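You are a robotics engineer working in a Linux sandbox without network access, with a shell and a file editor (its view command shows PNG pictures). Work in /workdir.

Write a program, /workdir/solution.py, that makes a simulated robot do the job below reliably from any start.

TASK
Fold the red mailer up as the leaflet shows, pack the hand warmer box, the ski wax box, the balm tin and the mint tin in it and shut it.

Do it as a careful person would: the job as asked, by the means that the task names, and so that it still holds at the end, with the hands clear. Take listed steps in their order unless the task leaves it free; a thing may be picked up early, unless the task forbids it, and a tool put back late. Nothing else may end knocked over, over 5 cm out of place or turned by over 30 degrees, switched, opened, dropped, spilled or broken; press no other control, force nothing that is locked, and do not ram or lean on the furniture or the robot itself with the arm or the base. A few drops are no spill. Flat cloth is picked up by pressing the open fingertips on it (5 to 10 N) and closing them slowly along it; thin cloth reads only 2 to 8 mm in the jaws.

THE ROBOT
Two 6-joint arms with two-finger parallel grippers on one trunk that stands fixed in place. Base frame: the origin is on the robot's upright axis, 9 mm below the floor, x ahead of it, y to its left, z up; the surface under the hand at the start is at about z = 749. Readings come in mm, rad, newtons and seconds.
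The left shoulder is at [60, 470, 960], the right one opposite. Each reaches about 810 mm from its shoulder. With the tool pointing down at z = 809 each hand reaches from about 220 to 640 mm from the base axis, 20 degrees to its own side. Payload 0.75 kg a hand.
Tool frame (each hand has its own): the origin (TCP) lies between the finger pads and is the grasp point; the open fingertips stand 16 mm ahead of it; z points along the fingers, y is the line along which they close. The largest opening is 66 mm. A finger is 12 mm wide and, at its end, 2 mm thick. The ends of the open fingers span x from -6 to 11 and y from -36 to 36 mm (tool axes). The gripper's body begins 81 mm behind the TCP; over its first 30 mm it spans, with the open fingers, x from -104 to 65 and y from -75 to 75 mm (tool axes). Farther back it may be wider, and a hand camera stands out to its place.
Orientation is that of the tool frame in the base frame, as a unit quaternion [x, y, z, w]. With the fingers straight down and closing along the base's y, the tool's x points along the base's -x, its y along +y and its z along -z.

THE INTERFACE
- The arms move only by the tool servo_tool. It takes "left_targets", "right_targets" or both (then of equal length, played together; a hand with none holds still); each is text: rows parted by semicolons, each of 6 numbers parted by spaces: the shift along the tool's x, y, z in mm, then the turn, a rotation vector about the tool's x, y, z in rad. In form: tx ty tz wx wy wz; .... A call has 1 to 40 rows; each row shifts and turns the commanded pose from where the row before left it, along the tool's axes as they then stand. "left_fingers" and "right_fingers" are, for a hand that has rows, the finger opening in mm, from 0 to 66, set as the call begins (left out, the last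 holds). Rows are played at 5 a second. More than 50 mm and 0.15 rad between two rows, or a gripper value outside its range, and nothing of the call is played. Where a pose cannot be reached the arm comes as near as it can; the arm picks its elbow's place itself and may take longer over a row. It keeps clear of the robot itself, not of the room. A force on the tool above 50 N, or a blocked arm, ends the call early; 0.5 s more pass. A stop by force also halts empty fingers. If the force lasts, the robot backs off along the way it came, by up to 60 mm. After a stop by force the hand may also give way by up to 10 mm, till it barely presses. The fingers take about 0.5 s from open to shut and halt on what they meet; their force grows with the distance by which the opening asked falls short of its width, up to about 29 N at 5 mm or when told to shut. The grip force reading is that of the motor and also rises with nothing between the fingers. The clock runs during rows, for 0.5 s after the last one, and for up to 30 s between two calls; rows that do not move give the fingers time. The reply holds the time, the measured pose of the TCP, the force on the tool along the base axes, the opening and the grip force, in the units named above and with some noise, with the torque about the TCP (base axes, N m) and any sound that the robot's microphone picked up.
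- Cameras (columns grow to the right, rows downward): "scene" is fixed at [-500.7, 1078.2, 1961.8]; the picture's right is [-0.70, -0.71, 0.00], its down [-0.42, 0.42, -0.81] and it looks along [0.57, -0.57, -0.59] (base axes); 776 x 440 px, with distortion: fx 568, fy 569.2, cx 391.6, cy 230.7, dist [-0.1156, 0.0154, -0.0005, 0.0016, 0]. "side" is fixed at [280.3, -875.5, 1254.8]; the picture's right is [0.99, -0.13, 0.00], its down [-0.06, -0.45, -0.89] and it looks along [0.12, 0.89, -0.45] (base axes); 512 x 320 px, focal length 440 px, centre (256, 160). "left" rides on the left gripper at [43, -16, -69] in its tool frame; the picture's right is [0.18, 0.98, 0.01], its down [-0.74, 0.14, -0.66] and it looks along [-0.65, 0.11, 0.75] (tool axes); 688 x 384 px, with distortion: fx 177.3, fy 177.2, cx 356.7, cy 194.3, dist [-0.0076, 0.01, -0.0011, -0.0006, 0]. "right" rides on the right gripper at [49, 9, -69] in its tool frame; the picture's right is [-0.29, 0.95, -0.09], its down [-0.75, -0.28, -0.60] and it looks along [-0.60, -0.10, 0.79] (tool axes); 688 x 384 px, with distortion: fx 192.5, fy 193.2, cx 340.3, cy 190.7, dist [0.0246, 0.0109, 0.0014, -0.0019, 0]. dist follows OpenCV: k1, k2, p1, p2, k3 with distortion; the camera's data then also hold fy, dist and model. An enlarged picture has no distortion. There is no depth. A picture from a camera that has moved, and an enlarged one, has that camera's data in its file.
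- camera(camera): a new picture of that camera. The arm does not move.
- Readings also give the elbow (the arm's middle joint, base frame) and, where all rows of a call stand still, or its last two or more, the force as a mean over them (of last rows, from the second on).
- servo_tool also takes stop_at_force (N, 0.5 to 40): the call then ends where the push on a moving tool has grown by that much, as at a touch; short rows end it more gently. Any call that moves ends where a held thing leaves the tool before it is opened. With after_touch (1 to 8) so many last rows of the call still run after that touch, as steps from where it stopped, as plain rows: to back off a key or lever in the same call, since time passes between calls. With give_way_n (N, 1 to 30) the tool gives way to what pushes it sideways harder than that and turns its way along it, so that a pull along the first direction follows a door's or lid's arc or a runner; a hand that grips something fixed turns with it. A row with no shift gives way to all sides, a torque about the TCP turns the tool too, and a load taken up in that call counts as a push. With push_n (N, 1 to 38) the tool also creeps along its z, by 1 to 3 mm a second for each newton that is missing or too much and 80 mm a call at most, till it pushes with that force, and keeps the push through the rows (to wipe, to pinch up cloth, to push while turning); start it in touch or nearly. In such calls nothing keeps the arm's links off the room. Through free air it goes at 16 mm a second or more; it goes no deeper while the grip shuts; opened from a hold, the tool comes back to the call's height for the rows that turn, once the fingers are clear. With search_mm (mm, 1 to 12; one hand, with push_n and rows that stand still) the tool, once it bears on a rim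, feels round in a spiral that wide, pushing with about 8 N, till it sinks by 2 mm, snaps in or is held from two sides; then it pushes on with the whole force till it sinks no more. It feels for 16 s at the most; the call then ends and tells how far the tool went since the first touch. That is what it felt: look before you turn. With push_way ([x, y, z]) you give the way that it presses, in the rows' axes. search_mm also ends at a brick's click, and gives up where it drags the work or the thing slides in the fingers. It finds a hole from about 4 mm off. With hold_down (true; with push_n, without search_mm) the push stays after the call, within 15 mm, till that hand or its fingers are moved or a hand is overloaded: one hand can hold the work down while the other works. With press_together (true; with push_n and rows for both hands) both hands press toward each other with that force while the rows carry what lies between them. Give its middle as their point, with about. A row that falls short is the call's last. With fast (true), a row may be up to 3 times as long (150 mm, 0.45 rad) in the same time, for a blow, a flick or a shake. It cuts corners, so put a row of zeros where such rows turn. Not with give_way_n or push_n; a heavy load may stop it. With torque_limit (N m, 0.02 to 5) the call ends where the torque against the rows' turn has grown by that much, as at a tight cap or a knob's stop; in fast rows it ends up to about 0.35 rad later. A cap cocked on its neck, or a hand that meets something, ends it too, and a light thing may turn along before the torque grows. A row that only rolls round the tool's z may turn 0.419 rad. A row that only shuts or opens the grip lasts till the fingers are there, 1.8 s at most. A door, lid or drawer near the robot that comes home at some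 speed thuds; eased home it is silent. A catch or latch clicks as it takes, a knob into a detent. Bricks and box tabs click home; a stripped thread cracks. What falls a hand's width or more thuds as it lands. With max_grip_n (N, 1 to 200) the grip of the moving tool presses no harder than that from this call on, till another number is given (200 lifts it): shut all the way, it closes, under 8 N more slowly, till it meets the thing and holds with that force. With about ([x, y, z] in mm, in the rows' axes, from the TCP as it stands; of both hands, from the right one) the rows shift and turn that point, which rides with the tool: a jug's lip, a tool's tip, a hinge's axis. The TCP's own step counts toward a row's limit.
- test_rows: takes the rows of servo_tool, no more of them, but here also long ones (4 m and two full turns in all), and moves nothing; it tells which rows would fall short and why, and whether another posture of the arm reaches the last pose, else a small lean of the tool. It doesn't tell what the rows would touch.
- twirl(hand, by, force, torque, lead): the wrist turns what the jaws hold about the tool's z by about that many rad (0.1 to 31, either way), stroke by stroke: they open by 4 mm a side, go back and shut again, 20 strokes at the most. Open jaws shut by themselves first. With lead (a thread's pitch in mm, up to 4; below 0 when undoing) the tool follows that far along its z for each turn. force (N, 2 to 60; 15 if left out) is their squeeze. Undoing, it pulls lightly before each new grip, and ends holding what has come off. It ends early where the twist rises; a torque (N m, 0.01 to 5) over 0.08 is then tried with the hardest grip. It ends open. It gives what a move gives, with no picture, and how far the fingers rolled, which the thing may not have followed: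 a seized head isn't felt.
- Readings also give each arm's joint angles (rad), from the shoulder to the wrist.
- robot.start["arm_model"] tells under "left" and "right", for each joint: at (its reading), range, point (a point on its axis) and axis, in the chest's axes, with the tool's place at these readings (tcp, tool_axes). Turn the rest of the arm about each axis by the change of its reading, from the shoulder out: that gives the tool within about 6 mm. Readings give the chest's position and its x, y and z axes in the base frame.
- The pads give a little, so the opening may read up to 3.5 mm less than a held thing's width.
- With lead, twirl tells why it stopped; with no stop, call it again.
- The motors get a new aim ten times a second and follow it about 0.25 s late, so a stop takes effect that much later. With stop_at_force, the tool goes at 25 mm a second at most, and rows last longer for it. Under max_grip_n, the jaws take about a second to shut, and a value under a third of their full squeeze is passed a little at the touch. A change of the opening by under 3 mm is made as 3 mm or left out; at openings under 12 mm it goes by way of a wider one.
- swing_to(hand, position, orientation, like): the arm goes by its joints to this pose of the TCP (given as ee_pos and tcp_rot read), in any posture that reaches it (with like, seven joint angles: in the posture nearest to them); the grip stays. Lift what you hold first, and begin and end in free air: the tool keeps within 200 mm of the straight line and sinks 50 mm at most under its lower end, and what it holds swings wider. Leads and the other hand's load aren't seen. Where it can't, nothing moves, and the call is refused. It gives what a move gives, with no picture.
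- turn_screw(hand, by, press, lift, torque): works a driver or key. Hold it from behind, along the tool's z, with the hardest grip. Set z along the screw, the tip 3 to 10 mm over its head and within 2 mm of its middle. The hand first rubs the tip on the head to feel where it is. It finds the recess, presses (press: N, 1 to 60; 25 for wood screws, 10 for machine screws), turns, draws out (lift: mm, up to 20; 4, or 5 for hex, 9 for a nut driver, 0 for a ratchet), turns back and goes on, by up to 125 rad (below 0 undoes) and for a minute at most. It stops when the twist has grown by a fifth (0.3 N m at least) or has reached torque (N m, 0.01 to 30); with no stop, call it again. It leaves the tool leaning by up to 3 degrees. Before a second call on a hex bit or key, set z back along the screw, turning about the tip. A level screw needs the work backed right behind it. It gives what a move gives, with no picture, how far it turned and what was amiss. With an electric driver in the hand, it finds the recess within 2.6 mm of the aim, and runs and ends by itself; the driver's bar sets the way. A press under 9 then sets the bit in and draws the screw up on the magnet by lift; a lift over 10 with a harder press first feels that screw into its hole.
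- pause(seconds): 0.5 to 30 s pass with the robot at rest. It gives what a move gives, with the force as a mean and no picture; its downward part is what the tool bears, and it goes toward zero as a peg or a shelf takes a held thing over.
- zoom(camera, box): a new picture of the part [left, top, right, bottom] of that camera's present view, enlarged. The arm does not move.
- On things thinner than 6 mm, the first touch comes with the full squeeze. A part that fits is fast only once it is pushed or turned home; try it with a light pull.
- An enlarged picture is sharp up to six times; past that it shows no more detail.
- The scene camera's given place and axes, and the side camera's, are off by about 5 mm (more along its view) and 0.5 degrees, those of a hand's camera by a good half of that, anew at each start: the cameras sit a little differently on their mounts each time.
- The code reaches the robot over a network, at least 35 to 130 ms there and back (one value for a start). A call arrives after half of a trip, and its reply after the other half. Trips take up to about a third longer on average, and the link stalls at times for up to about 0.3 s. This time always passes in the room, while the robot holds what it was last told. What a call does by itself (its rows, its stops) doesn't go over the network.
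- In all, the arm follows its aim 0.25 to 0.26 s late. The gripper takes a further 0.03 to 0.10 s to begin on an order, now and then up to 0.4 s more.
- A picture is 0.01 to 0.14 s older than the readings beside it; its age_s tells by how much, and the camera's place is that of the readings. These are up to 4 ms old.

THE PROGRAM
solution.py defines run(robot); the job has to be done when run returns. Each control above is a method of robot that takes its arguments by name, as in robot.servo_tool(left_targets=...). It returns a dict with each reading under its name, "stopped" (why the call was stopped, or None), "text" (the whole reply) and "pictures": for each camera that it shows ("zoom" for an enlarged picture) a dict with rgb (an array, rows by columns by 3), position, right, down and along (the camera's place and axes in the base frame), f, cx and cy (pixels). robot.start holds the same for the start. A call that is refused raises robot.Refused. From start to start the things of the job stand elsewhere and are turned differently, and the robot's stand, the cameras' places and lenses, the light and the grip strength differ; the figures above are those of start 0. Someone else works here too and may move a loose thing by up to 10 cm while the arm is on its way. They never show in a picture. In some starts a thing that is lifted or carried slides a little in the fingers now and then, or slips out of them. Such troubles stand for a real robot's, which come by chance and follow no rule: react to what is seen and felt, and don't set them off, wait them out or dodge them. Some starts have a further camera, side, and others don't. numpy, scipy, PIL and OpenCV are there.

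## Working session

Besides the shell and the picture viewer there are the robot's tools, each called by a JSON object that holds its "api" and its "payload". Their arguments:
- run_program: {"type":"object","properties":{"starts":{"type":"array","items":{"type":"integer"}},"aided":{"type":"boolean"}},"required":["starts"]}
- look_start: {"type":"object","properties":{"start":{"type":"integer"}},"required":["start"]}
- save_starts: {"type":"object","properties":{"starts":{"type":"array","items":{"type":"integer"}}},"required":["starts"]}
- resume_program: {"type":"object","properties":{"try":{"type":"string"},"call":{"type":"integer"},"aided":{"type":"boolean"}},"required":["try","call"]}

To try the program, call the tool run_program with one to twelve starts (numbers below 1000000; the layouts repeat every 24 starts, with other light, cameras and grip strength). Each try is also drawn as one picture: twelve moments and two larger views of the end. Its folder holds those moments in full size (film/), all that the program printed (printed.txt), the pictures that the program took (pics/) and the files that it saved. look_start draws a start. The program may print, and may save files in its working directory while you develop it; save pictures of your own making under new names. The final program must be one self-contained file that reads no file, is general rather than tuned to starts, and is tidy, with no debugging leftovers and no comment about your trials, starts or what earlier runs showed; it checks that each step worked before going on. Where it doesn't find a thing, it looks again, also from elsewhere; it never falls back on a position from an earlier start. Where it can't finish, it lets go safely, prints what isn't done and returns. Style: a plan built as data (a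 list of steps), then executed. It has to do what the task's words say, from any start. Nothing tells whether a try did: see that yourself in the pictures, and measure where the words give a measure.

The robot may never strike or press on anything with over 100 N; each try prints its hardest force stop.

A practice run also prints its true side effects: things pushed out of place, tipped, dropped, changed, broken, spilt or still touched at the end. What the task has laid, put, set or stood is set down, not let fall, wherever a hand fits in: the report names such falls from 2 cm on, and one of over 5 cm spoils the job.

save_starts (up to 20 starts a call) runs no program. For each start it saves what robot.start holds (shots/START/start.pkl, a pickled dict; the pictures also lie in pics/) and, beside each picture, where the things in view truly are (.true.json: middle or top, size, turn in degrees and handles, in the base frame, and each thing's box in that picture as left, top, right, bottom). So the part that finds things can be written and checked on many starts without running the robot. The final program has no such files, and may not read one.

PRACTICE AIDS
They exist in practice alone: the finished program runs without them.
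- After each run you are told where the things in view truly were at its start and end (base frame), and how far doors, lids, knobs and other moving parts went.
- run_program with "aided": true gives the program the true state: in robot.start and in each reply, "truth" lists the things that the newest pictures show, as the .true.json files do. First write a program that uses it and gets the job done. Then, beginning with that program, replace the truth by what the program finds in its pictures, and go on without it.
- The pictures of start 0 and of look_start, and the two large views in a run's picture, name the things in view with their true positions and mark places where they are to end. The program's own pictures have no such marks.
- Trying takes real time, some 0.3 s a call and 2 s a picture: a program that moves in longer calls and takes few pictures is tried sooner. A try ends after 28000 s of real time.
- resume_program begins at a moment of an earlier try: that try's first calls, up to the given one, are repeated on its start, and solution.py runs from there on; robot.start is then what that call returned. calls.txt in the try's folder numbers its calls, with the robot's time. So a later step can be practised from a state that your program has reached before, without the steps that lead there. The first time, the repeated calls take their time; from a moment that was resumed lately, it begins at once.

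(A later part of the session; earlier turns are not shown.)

```bash
cd /workdir && ls -la . src exp tools && wc -l src/* exp/dev.py exp/ops.py exp/f*.py
```

```text
.:
total 100
drwxr-xr-x 11 agent agent  4096 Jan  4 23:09 .
drwxr-xr-x 22 root  root   4096 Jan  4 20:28 ..
drwxr-xr-x  2 agent agent  4096 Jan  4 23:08 __pycache__
drwxr-xr-x  2 agent agent  4096 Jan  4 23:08 exp
-rwxr-xr-x  1 agent agent    67 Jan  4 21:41 l.sh
lrwxrwxrwx  1 agent agent    16 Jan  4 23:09 last -> runs/035_start14
-rwxr-xr-x  1 agent agent   129 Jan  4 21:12 mk.sh
drwxr-xr-x  2 agent agent  4096 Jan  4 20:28 pics
drwxr-xr-x 39 agent agent  4096 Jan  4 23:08 runs
drwxr-xr-x 26 agent agent  4096 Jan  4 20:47 shots
-rw-r--r--  1 agent agent 33188 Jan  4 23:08 solution.py
drwxr-xr-x  2 agent agent  4096 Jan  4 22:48 src
drwxr-xr-x  2 agent agent  4096 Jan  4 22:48 src_old
drwxr-xr-x  3 agent agent  4096 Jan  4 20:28 start0
drwxr-xr-x  2 agent agent  4096 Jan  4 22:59 tools
-rwxr-xr-x  1 agent agent   106 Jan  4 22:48 v.sh

exp:
total 84
drwxr-xr-x  2 agent agent 4096 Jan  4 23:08 .
drwxr-xr-x 11 agent agent 4096 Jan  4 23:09 ..
-rw-r--r--  1 agent agent 3888 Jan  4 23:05 dev.py
-rw-r--r--  1 agent agent 2157 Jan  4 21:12 e1.py
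-rw-r--r--  1 agent agent 2341 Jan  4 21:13 e2.py
-rw-r--r--  1 agent agent 2040 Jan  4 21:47 e3.py
-rw-r--r--  1 agent agent 1057 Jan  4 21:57 e4.py
-rw-r--r--  1 agent agent 2026 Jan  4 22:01 e5.py
-rw-r--r--  1 agent agent 1340 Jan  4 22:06 e6.py
-rw-r--r--  1 agent agent 1181 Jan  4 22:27 e7.py
-rw-r--r--  1 agent agent  898 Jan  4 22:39 e8.py
-rw-r--r--  1 agent agent  699 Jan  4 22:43 e9.py
-rw-r--r--  1 agent agent  343 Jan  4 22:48 f1.py
-rw-r--r--  1 agent agent  483 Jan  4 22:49 f2.py
-rw-r--r--  1 agent agent  314 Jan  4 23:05 f3.py
-rw-r--r--  1 agent agent  432 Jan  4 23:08 f4.py
-rw-r--r--  1 agent agent 4993 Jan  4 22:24 lib0.py
-rw-r--r--  1 agent agent 1387 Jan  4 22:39 lib1.py
-rw-r--r--  1 agent agent 6220 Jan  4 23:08 ops.py

src:
total 44
drwxr-xr-x  2 agent agent 4096 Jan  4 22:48 .
drwxr-xr-x 11 agent agent 4096 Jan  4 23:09 ..
-rw-r--r--  1 agent agent 3311 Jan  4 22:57 10_kin.py
-rw-r--r--  1 agent agent 5092 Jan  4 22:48 20_model.py
-rw-r--r--  1 agent agent  849 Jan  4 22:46 25_grips.py
-rw-r--r--  1 agent agent 4137 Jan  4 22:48 30_arms.py
-rw-r--r--  1 agent agent 9243 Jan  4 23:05 35_rig.py

tools:
total 44
drwxr-xr-x  2 agent agent 4096 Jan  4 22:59 .
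drwxr-xr-x 11 agent agent 4096 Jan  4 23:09 ..
-rw-r--r--  1 agent agent 4276 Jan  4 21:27 cal1.py
-rw-r--r--  1 agent agent 2395 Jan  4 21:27 cal2.py
-rw-r--r--  1 agent agent 2680 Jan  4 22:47 chk.py
-rw-r--r--  1 agent agent 1114 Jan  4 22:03 db.py
-rw-r--r--  1 agent agent  638 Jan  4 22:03 db2.py
-rw-r--r--  1 agent agent 1619 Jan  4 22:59 fake.py
-rw-r--r--  1 agent agent  736 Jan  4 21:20 mont.py
-rw-r--r--  1 agent agent  599 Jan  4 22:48 room.py
  111 src/10_kin.py
  107 src/20_model.py
   25 src/25_grips.py
   91 src/30_arms.py
  181 src/35_rig.py
   50 exp/dev.py
   89 exp/ops.py
    7 exp/f1.py
   10 exp/f2.py
    9 exp/f3.py
    8 exp/f4.py
  688 total
```

```bash
cd /workdir && cat src/*.py
```

```text
import math
import re

import cv2
import numpy as np
from scipy.spatial import ConvexHull
from scipy.spatial.distance import cdist
from scipy.spatial.transform import Rotation

HANDS = ("left", "right")
SIDE = {"left": 1.0, "right": -1.0}
OTHER = {"left": "right", "right": "left"}
EX, EY, EZ = np.eye(3)


# ---------------------------------------------------------------- poses

def vec(*a):
    return np.array(a, float)


def unit(v):
    v = np.asarray(v, float)
    return v / np.linalg.norm(v)


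def rot(w):
    """Rotation matrix of a rotation vector."""
    return cv2.Rodrigues(np.asarray(w, float))[0]


def rotvec(R):
    return Rotation.from_matrix(R).as_rotvec()


def turn(axis, degrees):
    return rot(unit(axis) * math.radians(degrees))


def pose(R=None, p=(0, 0, 0)):
    T = np.eye(4)
    if R is not None:
        T[:3, :3] = R
    T[:3, 3] = p
    return T


def inv(T):
    return pose(T[:3, :3].T, -T[:3, :3].T @ T[:3, 3])


def apply(T, p):
    return np.asarray(p, float) @ T[:3, :3].T + T[:3, 3]


def blend(A, B, s):
    return pose(A[:3, :3] @ rot(s * rotvec(A[:3, :3].T @ B[:3, :3])), A[:3, 3] + s * (B[:3, 3] - A[:3, 3]))


def wrap(a):
    return (a + math.pi) % (2 * math.pi) - math.pi


# ---------------------------------------------------------------- arm kinematics
# Joint angles here are those of the right arm; the left arm reads three of them with the other sign.

UPPER_ARM, FOREARM, WRIST_TO_TCP = (59.55, 300.0), 300.0, 199.8
JOINT_LOW = vec(-3.05, -1.81, 0.035, -3.05, -1.83, -3.05)
JOINT_HIGH = vec(3.05, 1.22, 3.10, 3.05, 2.19, 3.05)


def shoulder(hand):
    return vec(60, 470 * SIDE[hand], 960)


def read_joints(hand, reply):
    q = np.array(reply[hand + "_joint angles"], float)[[0, 1, 3, 4, 5, 6]]
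    s = -SIDE[hand]
    return q * vec(s, 1, 1, s, 1, s)


def links(hand, q):
    """The frames of the six joints and, last, of the tool."""
    offsets = ((0, 0, 0), (0, 0, 0), (UPPER_ARM[0], 0, UPPER_ARM[1]), (0, 0, 200), (0, 0, FOREARM - 200), (0, 0, 0))
    T, out = pose(p=shoulder(hand)), []
    for axis, angle, offset in zip((EZ, EY, EY, EZ, EY, EZ), q, offsets):
        T = T @ pose(rot(axis * angle), offset)
        out.append(T)
    return out + [T @ pose(p=(0, 0, WRIST_TO_TCP))]


def forward(hand, q):
    return links(hand, q)[-1]


def joints_for(hand, T, near=None):
    """Joint angles for a tool pose (elbow up; wrist bent down, or as near) and the reach to spare in mm."""
    w = T[:3, 3] - WRIST_TO_TCP * T[:3, 2] - shoulder(hand)
    a, b, d = math.hypot(*UPPER_ARM), FOREARM, np.linalg.norm(w)
    spare, d = a + b - d, min(max(d, 30.0), a + b - 1e-3)
    slope = math.atan2(math.hypot(w[0], w[1]), w[2])
    upper = slope - math.acos((a * a + d * d - b * b) / (2 * a * d))
    fore = slope + math.acos((b * b + d * d - a * a) / (2 * b * d))
    q0, q1 = math.atan2(w[1], w[0]), upper - math.atan2(*UPPER_ARM)
    M = (rot(EZ * q0) @ rot(EY * fore)).T @ T[:3, :3]
    q = vec(q0, q1, fore - q1, math.atan2(M[1, 2], M[0, 2]), math.acos(np.clip(M[2, 2], -1, 1)),
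            math.atan2(M[2, 1], -M[2, 0]))
    if near is not None:
        flipped = q * vec(1, 1, 1, 1, -1, 1) + vec(0, 0, 0, math.pi, 0, math.pi)
        q = min((near + wrap(a - near) for a in (q, flipped)), key=lambda a: np.abs(a - near).sum())
    return q, spare
# ---------------------------------------------------------------- the mailer and the hands as shapes
# Mailer frame: origin on the table under the middle of the floor panel, x along the floor, y toward the lid.

CARD = 2.8


def mailer_panels():
    """name -> (parent, point on the crease, crease axis, outline on the flat blank)."""
    def both(half):
        return half + [(-x, y) for x, y in reversed(half)]

    ear = [(90, 54.3), (132.5, 54.3), (136.5, 58.5), (136.5, 91), (112, 105), (90, 106.5)]
    wing = [(82, 111.5), (90, 112.5), (98, 116.5), (106, 122), (116, 132), (125, 145), (130.7, 153), (130.7, 185),
            (82, 201.5)]
    panels = {
        "floor": (None, (0, 0), EX, both([(93.3, -51.5), (93.3, 51.5)])),
        "front": ("floor", (0, -51.5), -EX, both([(90, -108.7), (90, -51.5)])),
        "back": ("floor", (0, 51.5), EX, both([(90, 51.5), (90, 109.4)])),
        "lid": ("back", (0, 109.4), EX, both([(82, 109.4), (82, 208.5)])),
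        "tuck": ("lid", (0, 208.5), EX, both([(77.3, 208.5), (77.3, 237), (75.5, 246), (70.5, 253), (63, 258),
                                              (54.5, 259.7)])),
    }
    for tag, s in (("+", 1), ("-", -1)):
        for name, parent, x, outline in (
                ("outer", "floor", 93.3, [(93.3, -52.6), (151.3, -52.6), (151.3, 52.6), (93.3, 52.6)]),
                ("top", "outer" + tag, 151.3, [(151.3, -48.5), (158.1, -48.3), (158.1, 48.3), (151.3, 48.5)]),
                ("inner", "top" + tag, 158.1, [(158.1, -48.3), (213.2, -45.6), (213.2, 45.6), (158.1, 48.3)]),
                ("front ear", "front", 90, [(x, -y) for x, y in reversed(ear)]),
                ("back ear", "back", 90, ear),
                ("wing", "lid", 82, wing)):
            panels[name + tag] = (parent, (s * x, 0), -s * EY, [(s * u, v) for u, v in outline[::s]])
    return {name: (parent, vec(*at, CARD / 2), axis, np.array(outline, float))
            for name, (parent, at, axis, outline) in panels.items()}


PANELS = mailer_panels()
CREASES = [name for name in PANELS if name != "floor"]


def panel_poses(folds):
    """For crease angles in degrees: what carries each panel from the flat blank to its place."""
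    poses = {"floor": np.eye(4)}
    for name in CREASES:
        parent, at, axis, _ = PANELS[name]
        R = rot(axis * math.radians(folds.get(name, 0.0)))
        poses[name] = poses[parent] @ pose(R, at - R @ at)
    return poses


def inside_by(outline, points):
    """How far 2-D points lie inside a convex anticlockwise outline (below 0: outside)."""
    along = np.roll(outline, -1, 0) - outline
    inward = np.c_[-along[:, 1], along[:, 0]] / np.linalg.norm(along, axis=1)[:, None]
    return (points @ inward.T - (outline * inward).sum(1)).min(-1)


TIP = vec(2.5, 0, 15.5)


def block(xs, ys, zs):
    return np.array([(x, y, z) for x in xs for y in ys for z in zs], float)


def finger_hull(s):
    sections = ((0, -5.6, 5.6, 0, 1.8), (44, -21.5, 16, 4.4, 24.5), (60, -27.5, 22, 6, 27.5), (70, -31, 26, 7, 27.7),
                (91, -22.5, 17.5, 7.3, 27.7))
    return np.array([TIP + (x, s * y, -up) for up, x0, x1, y0, y1 in sections for x in (x0, x1) for y in (y0, y1)])


# The convex pieces of a shut gripper in the tool frame, each with the way that it moves as the jaws open.
HAND = [(ConvexHull(corners), way) for corners, way in (
    (finger_hull(1), 0.5), (finger_hull(-1), -0.5),
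    (np.vstack([block((-19, 19), (-75, 75), (-75.5,)), block((-24, 24), (-75, 75), (-102,))]), 0),
    (block((-37, 19), (-22, 22), (-90, -175)), 0), (block((-30, 30), (-30, 30), (-175, -225)), 0),
    (block((19, 66), (-30, 30), (-76, -98)), 0),
    (np.array([(x, y, z) for x, z in ((-116, -122), (-104, -100), (-37, -122), (-37, -138), (-75, -141))
               for y in (-23, 23)], float), 0))]


def hand_hulls(opening):
    return [hull.points + EY * way * opening for hull, way in HAND]


def hand_gap(T, opening, points):
    """How far each point lies outside a gripper at pose T."""
    points = apply(inv(T), points)
    return np.min([((points - EY * way * opening) @ hull.equations[:, :3].T + hull.equations[:, 3]).max(1)
                   for hull, way in HAND], 0)


def spread(outline, step):
    """Points along the rim of a panel and, more thinly, over its face."""
    rim = [a + (b - a) * s for a, b in zip(outline, np.roll(outline, -1, 0))
           for s in np.arange(0, 1, 1 / math.ceil(np.linalg.norm(b - a) / step))]
    low, high = outline.min(0), outline.max(0)
    face = np.mgrid[low[0]:high[0]:2 * step, low[1]:high[1]:2 * step].reshape(2, -1).T
    points = np.vstack([rim, face[inside_by(outline, face) > 2]])
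    return np.c_[points, np.full(len(points), CARD / 2)]


CARD_POINTS = {name: spread(panel[3], 5.0) for name, panel in PANELS.items()}
HAND_EDGES = [np.vstack([np.linspace(a, b, 2 + int(np.linalg.norm(a - b) / 25))
                         for a, b in hull.points[hull.simplices[:, :2]]] + [hull.points]) for hull, _ in HAND]


def hand_points(opening):
    return np.vstack([points + EY * way * opening for points, (_, way) in zip(HAND_EDGES, HAND)])
# ---------------------------------------------------------------- ways to put the fingers on the card

def tool_at(tip, back, across):
    """The tool pose with its fingertips' middle at tip, its wrist toward back and its y near across."""
    z = -unit(back)
    x = unit(np.cross(across, z))
    R = np.c_[x, np.cross(z, x), z]
    return pose(R, np.asarray(tip, float) - R @ TIP)


def backed(T, by):
    return T @ pose(p=(0, 0, -by))


def raised(T, by):
    return pose(p=(0, 0, by)) @ T


def pinch_pose(folds, panel, at, toward, face):
    """Fingers on both faces of a panel at a point of the flat blank, the wrist toward an angle in its plane."""
    return panel_poses(folds)[panel] @ tool_at((*at, CARD / 2), turn(EZ, toward) @ EX, face * EZ)


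def outside_point(folds, panel, at):
    return apply(panel_poses(folds)[panel], (*at, 0))
# ---------------------------------------------------------------- moving the arms

class Trouble(Exception):
    """A step did not work."""


JOINT_AXES = (2, 1, 1, 2, 1, 2)
STIFFNESS = vec(55, 240, 280, 80, 120, 15) * 1e3     # of the joints, N mm / rad
MASSES = ((1, (10, 0, 200), 0.8), (2, (0, 0, 105), 0.32), (3, (0, 0, 51), 0.41), (4, (0, 0, 46), 0.115),
          (5, (-10, 0, 115), 0.6))


class Arm:
    """One arm: its readings, its command, and the errors between its readings and its true pose."""

    def __init__(self, hand, reply):
        self.hand = hand
        self.zero = np.zeros(6)      # true joint angles less the read ones
        self.shift = np.zeros(3)     # true place of the shoulder less the nominal one
        self.way = np.zeros(6)       # the way that each joint moved last
        self.read(reply)
        self.rest_here()

    def read(self, reply):
        self.q = read_joints(self.hand, reply)
        self.width = reply[self.hand + "_gripper_width"]
        self.force = np.array(reply[self.hand + "_force"], float)

    def rest_here(self):
        self.aim, self.passed, self.order = self.q.copy(), self.q.copy(), self.q.copy()
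        self.command = forward(self.hand, self.q)

    def true_pose(self, q=None):
        return pose(p=self.shift) @ forward(self.hand, (self.q if q is None else q) + self.zero)

    def readings_for(self, T, near):
        q, spare = joints_for(self.hand, pose(p=-self.shift) @ T, near + self.zero)
        return q - self.zero, spare

    def trail(self, q):
        """Reading less command: weight pulls each joint down, and friction leaves it behind."""
        frames = links(self.hand, q)
        load = np.zeros(6)
        for k, middle, mass in MASSES:
            p = apply(frames[k], middle)
            load[:k + 1] += [T[:3, a] @ np.cross(p - T[:3, 3], -EZ * mass * 9.81e-3)
                             for T, a in zip(frames[:k + 1], JOINT_AXES)]
        sag = vec(0, 0.3, 0, 0, 0, 0) + vec(0, 0.145, 0.12, 0.7, 0.4, 0) * load
        lag = vec(0.13, 0.62 + 0.075 * abs(load[1]), 0.35, 0.17, 0.2, 0.17)
        return np.radians(sag - self.way * lag)

    def give(self, q, push):
        """How far each joint gives when the fingertips push with this force."""
        frames = links(self.hand, q + self.zero)
        tip = apply(frames[-1], TIP)
        return np.array([T[:3, a] @ np.cross(tip - T[:3, 3], push) for T, a in zip(frames, JOINT_AXES)]) / STIFFNESS

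    def lead(self, aim):
        """The joint command that brings the readings to aim."""
        moving = np.abs(aim - self.passed) > 0.0012
        self.way[moving] = np.sign(aim - self.passed)[moving]
        self.passed[moving] = aim[moving]
        self.order[moving] = (aim - self.trail(aim))[moving]
        self.aim = aim
        return self.order

    def rows(self, aims, push):
        rows = []
        for aim in aims:
            step = inv(self.command) @ forward(self.hand, self.lead(aim) + self.give(aim, push))
            row = np.r_[step[:3, 3], rotvec(step[:3, :3])]
            row = np.round(row / max(1, np.linalg.norm(row[:3]) / 49.5, np.linalg.norm(row[3:]) / 0.149), 5)
            self.command = self.command @ pose(rot(row[3:]), row[:3])
            rows.append(" ".join("%.5f" % x for x in row))
        return ";".join(rows)

    def follow(self, poses, q):
        """The readings along poses from posture q on, and the least room (degrees) left to the arm's limits."""
        path, room = [], 90.0
        for T in poses:
            q, spare = self.readings_for(T, q)
            path.append(q)
            room = min(room, (spare - 3) / 1.5, np.degrees(np.minimum(q - JOINT_LOW, JOINT_HIGH - q)).min(),
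                       math.degrees(abs(q[4])) * 1.2 - 6)
        return path, room

    def postures(self, poses):
        """For each wrist posture at the first pose: the room left along the poses, and the joint angles."""
        q = self.readings_for(poses[0], self.aim)[0]
        starts = [np.r_[q[:3], wrap(a)] for a in (q[3:], q[3:] * (1, -1, 1) + (math.pi, 0, math.pi))]
        return [(self.follow(poses, q)[1], q) for q in starts]
def tip_of(T):
    return apply(T, TIP)


def slide(A, B, s):
    """A pose between two tool poses, with the fingertips on the straight line."""
    R = blend(A, B, s)[:3, :3]
    return pose(R, tip_of(A) * (1 - s) + tip_of(B) * s - R @ TIP)


def steps_between(A, B, step, swivel):
    return max(1, math.ceil(max(np.linalg.norm(tip_of(A) - tip_of(B)) / step,
                                np.linalg.norm(rotvec(A[:3, :3].T @ B[:3, :3])) / swivel)))


def filled(poses, step=25.0, swivel=0.2):
    out = [poses[0]]
    for A, B in zip(poses, poses[1:]):
        n = steps_between(A, B, step, swivel)
        out += [slide(A, B, (k + 1) / n) for k in range(n)]
    return out


class Rig:
    """Both arms, and what is known of the things that they have to keep clear of."""

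    def __init__(self, robot):
        self.robot = robot
        self.arms = {hand: Arm(hand, robot.start) for hand in HANDS}
        self.table = 750.0           # height of the table top
        self.box = None              # pose of the mailer
        self.folds = dict.fromkeys(CREASES, 0.0)
        self.things = np.zeros((0, 3))
        self.heard = ""
        self.random = np.random.default_rng(0)

    def take(self, reply):
        for arm in self.arms.values():
            arm.read(reply)
        self.heard += reply["text"]

    def card_points(self, folds=None, without=()):
        poses = panel_poses(folds or self.folds)
        return np.vstack([apply(self.box @ poses[name], CARD_POINTS[name]) for name in PANELS if name not in without])

    def arm_line(self, hand, q):
        frames = links(hand, q + self.arms[hand].zero)
        return np.vstack([np.linspace(frames[2][:3, 3], frames[4][:3, 3], 8),
                          apply(frames[-1], [(0, 0, -165), (0, 0, -130)])])

    def clearance(self, hand, q, opening, points, other=True, tips=True):
        """The least gap between this arm and the table, the robot's platform, the other arm and some points."""
        T, line = self.arms[hand].true_pose(q), self.arm_line(hand, q)
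        corners = apply(T, np.vstack(hand_hulls(opening)[0 if tips else 2:]))
        gaps = [corners[:, 2].min() - self.table, np.maximum(corners[:, 0] - 170, corners[:, 2] - 840).min()]
        near = points[np.linalg.norm(points - line[-1], axis=1) < 190]
        if len(near):
            gaps += [hand_gap(T, opening, near).min() - CARD / 2, cdist(line[:8], points[::5]).min() - 40]
        if other:
            arm = self.arms[OTHER[hand]]
            U, theirs = arm.true_pose(), self.arm_line(arm.hand, arm.q)
            gaps.append(cdist(line, theirs).min() - 75)
            if gaps[-1] < 220:
                gaps += [hand_gap(T, opening, theirs).min() - 38, hand_gap(U, arm.width, line).min() - 38,
                         hand_gap(T, opening, apply(U, hand_points(arm.width))).min()]
        return min(gaps)

    def swing(self, hand, aim):
        arm = self.arms[hand]
        order = arm.lead(aim)
        T, s = forward(hand, order), -SIDE[hand]
        try:
            reply = self.robot.swing_to(hand=hand, position=T[:3, 3].tolist(),
                                        orientation=Rotation.from_matrix(T[:3, :3]).as_quat().tolist(),
                                        like=np.insert(order * vec(s, 1, 1, s, 1, s), 2, 0).tolist())
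        except self.robot.Refused as refusal:
            arm.lead(arm.q.copy())
            raise Trouble("the %s arm cannot swing there: %s" % (hand, refusal))
        arm.command = T
        self.take(reply)
        if reply["stopped"]:
            arm.rest_here()
            raise Trouble("the %s arm was stopped: %s" % (hand, reply["stopped"]))

    def travel(self, hand, goal, opening=None):
        """Swing through free air to these joint angles, by a detour where the direct way is not clear."""
        arm = self.arms[hand]
        start, width = arm.aim, max(arm.width, opening or 0)
        points = self.things if self.box is None else np.vstack([self.card_points()[::2], self.things])
        ends = [self.clearance(hand, q, width, points) for q in (start, goal)]

        def length(a, b):
            return np.linalg.norm((a - b) * vec(450, 450, 350, 200, 200, 100))

        def is_clear(route):
            for a, b in zip(route, route[1:]):
                low = min(forward(hand, q)[2, 3] for q in (a, b)) - 40
                for q in self.random.permutation(np.linspace(a, b, 2 + int(length(a, b) / 18))):
                    need = min([22] + [gap - 3 + 0.15 * length(q, end) for gap, end in zip(ends, (start, goal))])
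                    if forward(hand, q)[2, 3] < low or self.clearance(hand, q, width, points) < need:
                        return False
            return True

        def drawn_in(q, by):
            wrist = links(hand, q)[4][:3, 3] + by
            return np.r_[joints_for(hand, pose(p=wrist + WRIST_TO_TCP * EZ))[0][:3], q[3:]]

        routes = [[start, goal]]
        for k in range(240):
            by = [(self.random.normal(size=3) * 0.45 + (-0.2, 0.5 * SIDE[hand], 0.8)) * (40 + k) for _ in range(2)]
            between = start + (goal - start) * self.random.uniform(size=6)
            vias = [drawn_in(between, by[0])] if k % 2 else [drawn_in(start, by[0]), drawn_in(goal, by[k % 4 // 2])]
            if all(((q > JOINT_LOW + 0.03) & (q < JOINT_HIGH - 0.03)).all() and q[2] > 0.4 for q in vias):
                routes.append([start, *vias, goal])
        routes.sort(key=lambda route: sum(60 + length(a, b) for a, b in zip(route, route[1:])))
        route = next(filter(is_clear, routes), None)
        if route is None:
            raise Trouble("the %s arm has no clear way" % hand)
        for q in route[1:]:
            self.swing(hand, q)
        if opening is not None and abs(opening - arm.width) > 1.5:
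            self.grip(hand, opening)

    def play(self, aims, push=(0, 0, 0), loose=False, **options):
        """Servo along joint angles, for one hand or both. loose: it is no fault if the card leaves the fingers."""
        k, n = 0, len(next(iter(aims.values())))
        while k < n:
            rows = {hand + "_targets": self.arms[hand].rows(path[k:k + 39] + path[k:k + 39][-1:], push)
                    for hand, path in aims.items()}
            reply = self.robot.servo_tool(**rows, **options)
            self.take(reply)
            stop = reply["stopped"] or ("out of reach" if "out of reach" in reply["text"] else "")
            if not stop:
                k += 39
                continue
            for hand in aims:
                self.arms[hand].rest_here()
            row = re.search(r"row (\d+)", stop)
            if not (loose and "left the tool" in stop):
                raise Trouble("a move was cut short: " + stop)
            k = min(k + (max(0, int(row.group(1)) - 2) if row else 38), n - 1)
            for hand, path in aims.items():
                self.swing(hand, path[k])

    def move(self, poses, step=20.0, swivel=0.13, opening=None, **options):
        """Lead the fingertips through poses (hand -> list; lists of one length), step mm at most in each row."""
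        ways = {hand: [self.arms[hand].true_pose(self.arms[hand].aim)] + list(way) for hand, way in poses.items()}
        aims = {hand: [self.arms[hand].aim] for hand in ways}
        for k in range(1, len(next(iter(ways.values())))):
            n = max(steps_between(way[k - 1], way[k], step, swivel) for way in ways.values())
            for hand, way in ways.items():
                path, room = self.arms[hand].follow([slide(way[k - 1], way[k], (i + 1) / n) for i in range(n)],
                                                    aims[hand][-1])
                if room < 0:
                    raise Trouble("the %s arm cannot follow the move" % hand)
                aims[hand] += path
        if opening is not None:
            options.update({hand + "_fingers": float(np.clip(opening, 0, 66)) for hand in ways})
        self.play({hand: path[1:] for hand, path in aims.items()}, **options)

    def grip(self, hand, opening, force=200, push=(0, 0, 0)):
        self.play({hand: [self.arms[hand].aim]}, push, max_grip_n=force, **{hand + "_fingers": opening})

    def choose(self, choices, opening=24, scenes=None):
        """Of (hand, poses, anything), the one that suits its arm best: that choice and the joint angles to begin in.
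        scenes holds, for each pose, the points of the mailer that the hand has to keep off."""
        best = (0, None, None)
        for choice in choices:
            hand, arm = choice[0], self.arms[choice[0]]
            for room, q in arm.postures(filled(choice[1])):
                merit = min(room / 18, 1) * (1 - 0.012 * np.abs(q - arm.aim).sum())
                for k, at in enumerate(arm.follow(choice[1], q)[0]):
                    if merit > best[0]:
                        points = self.things if scenes is None else np.vstack([scenes[k], self.things])
                        merit = min(merit, (self.clearance(hand, at, opening, points, tips=False) + 6) / 16)
                if merit > best[0]:
                    best = (merit, choice, q)
        if best[1] is None:
            raise Trouble("no posture of the arm has room for this")
        self.merit = best[0]
        return best[1:]
```

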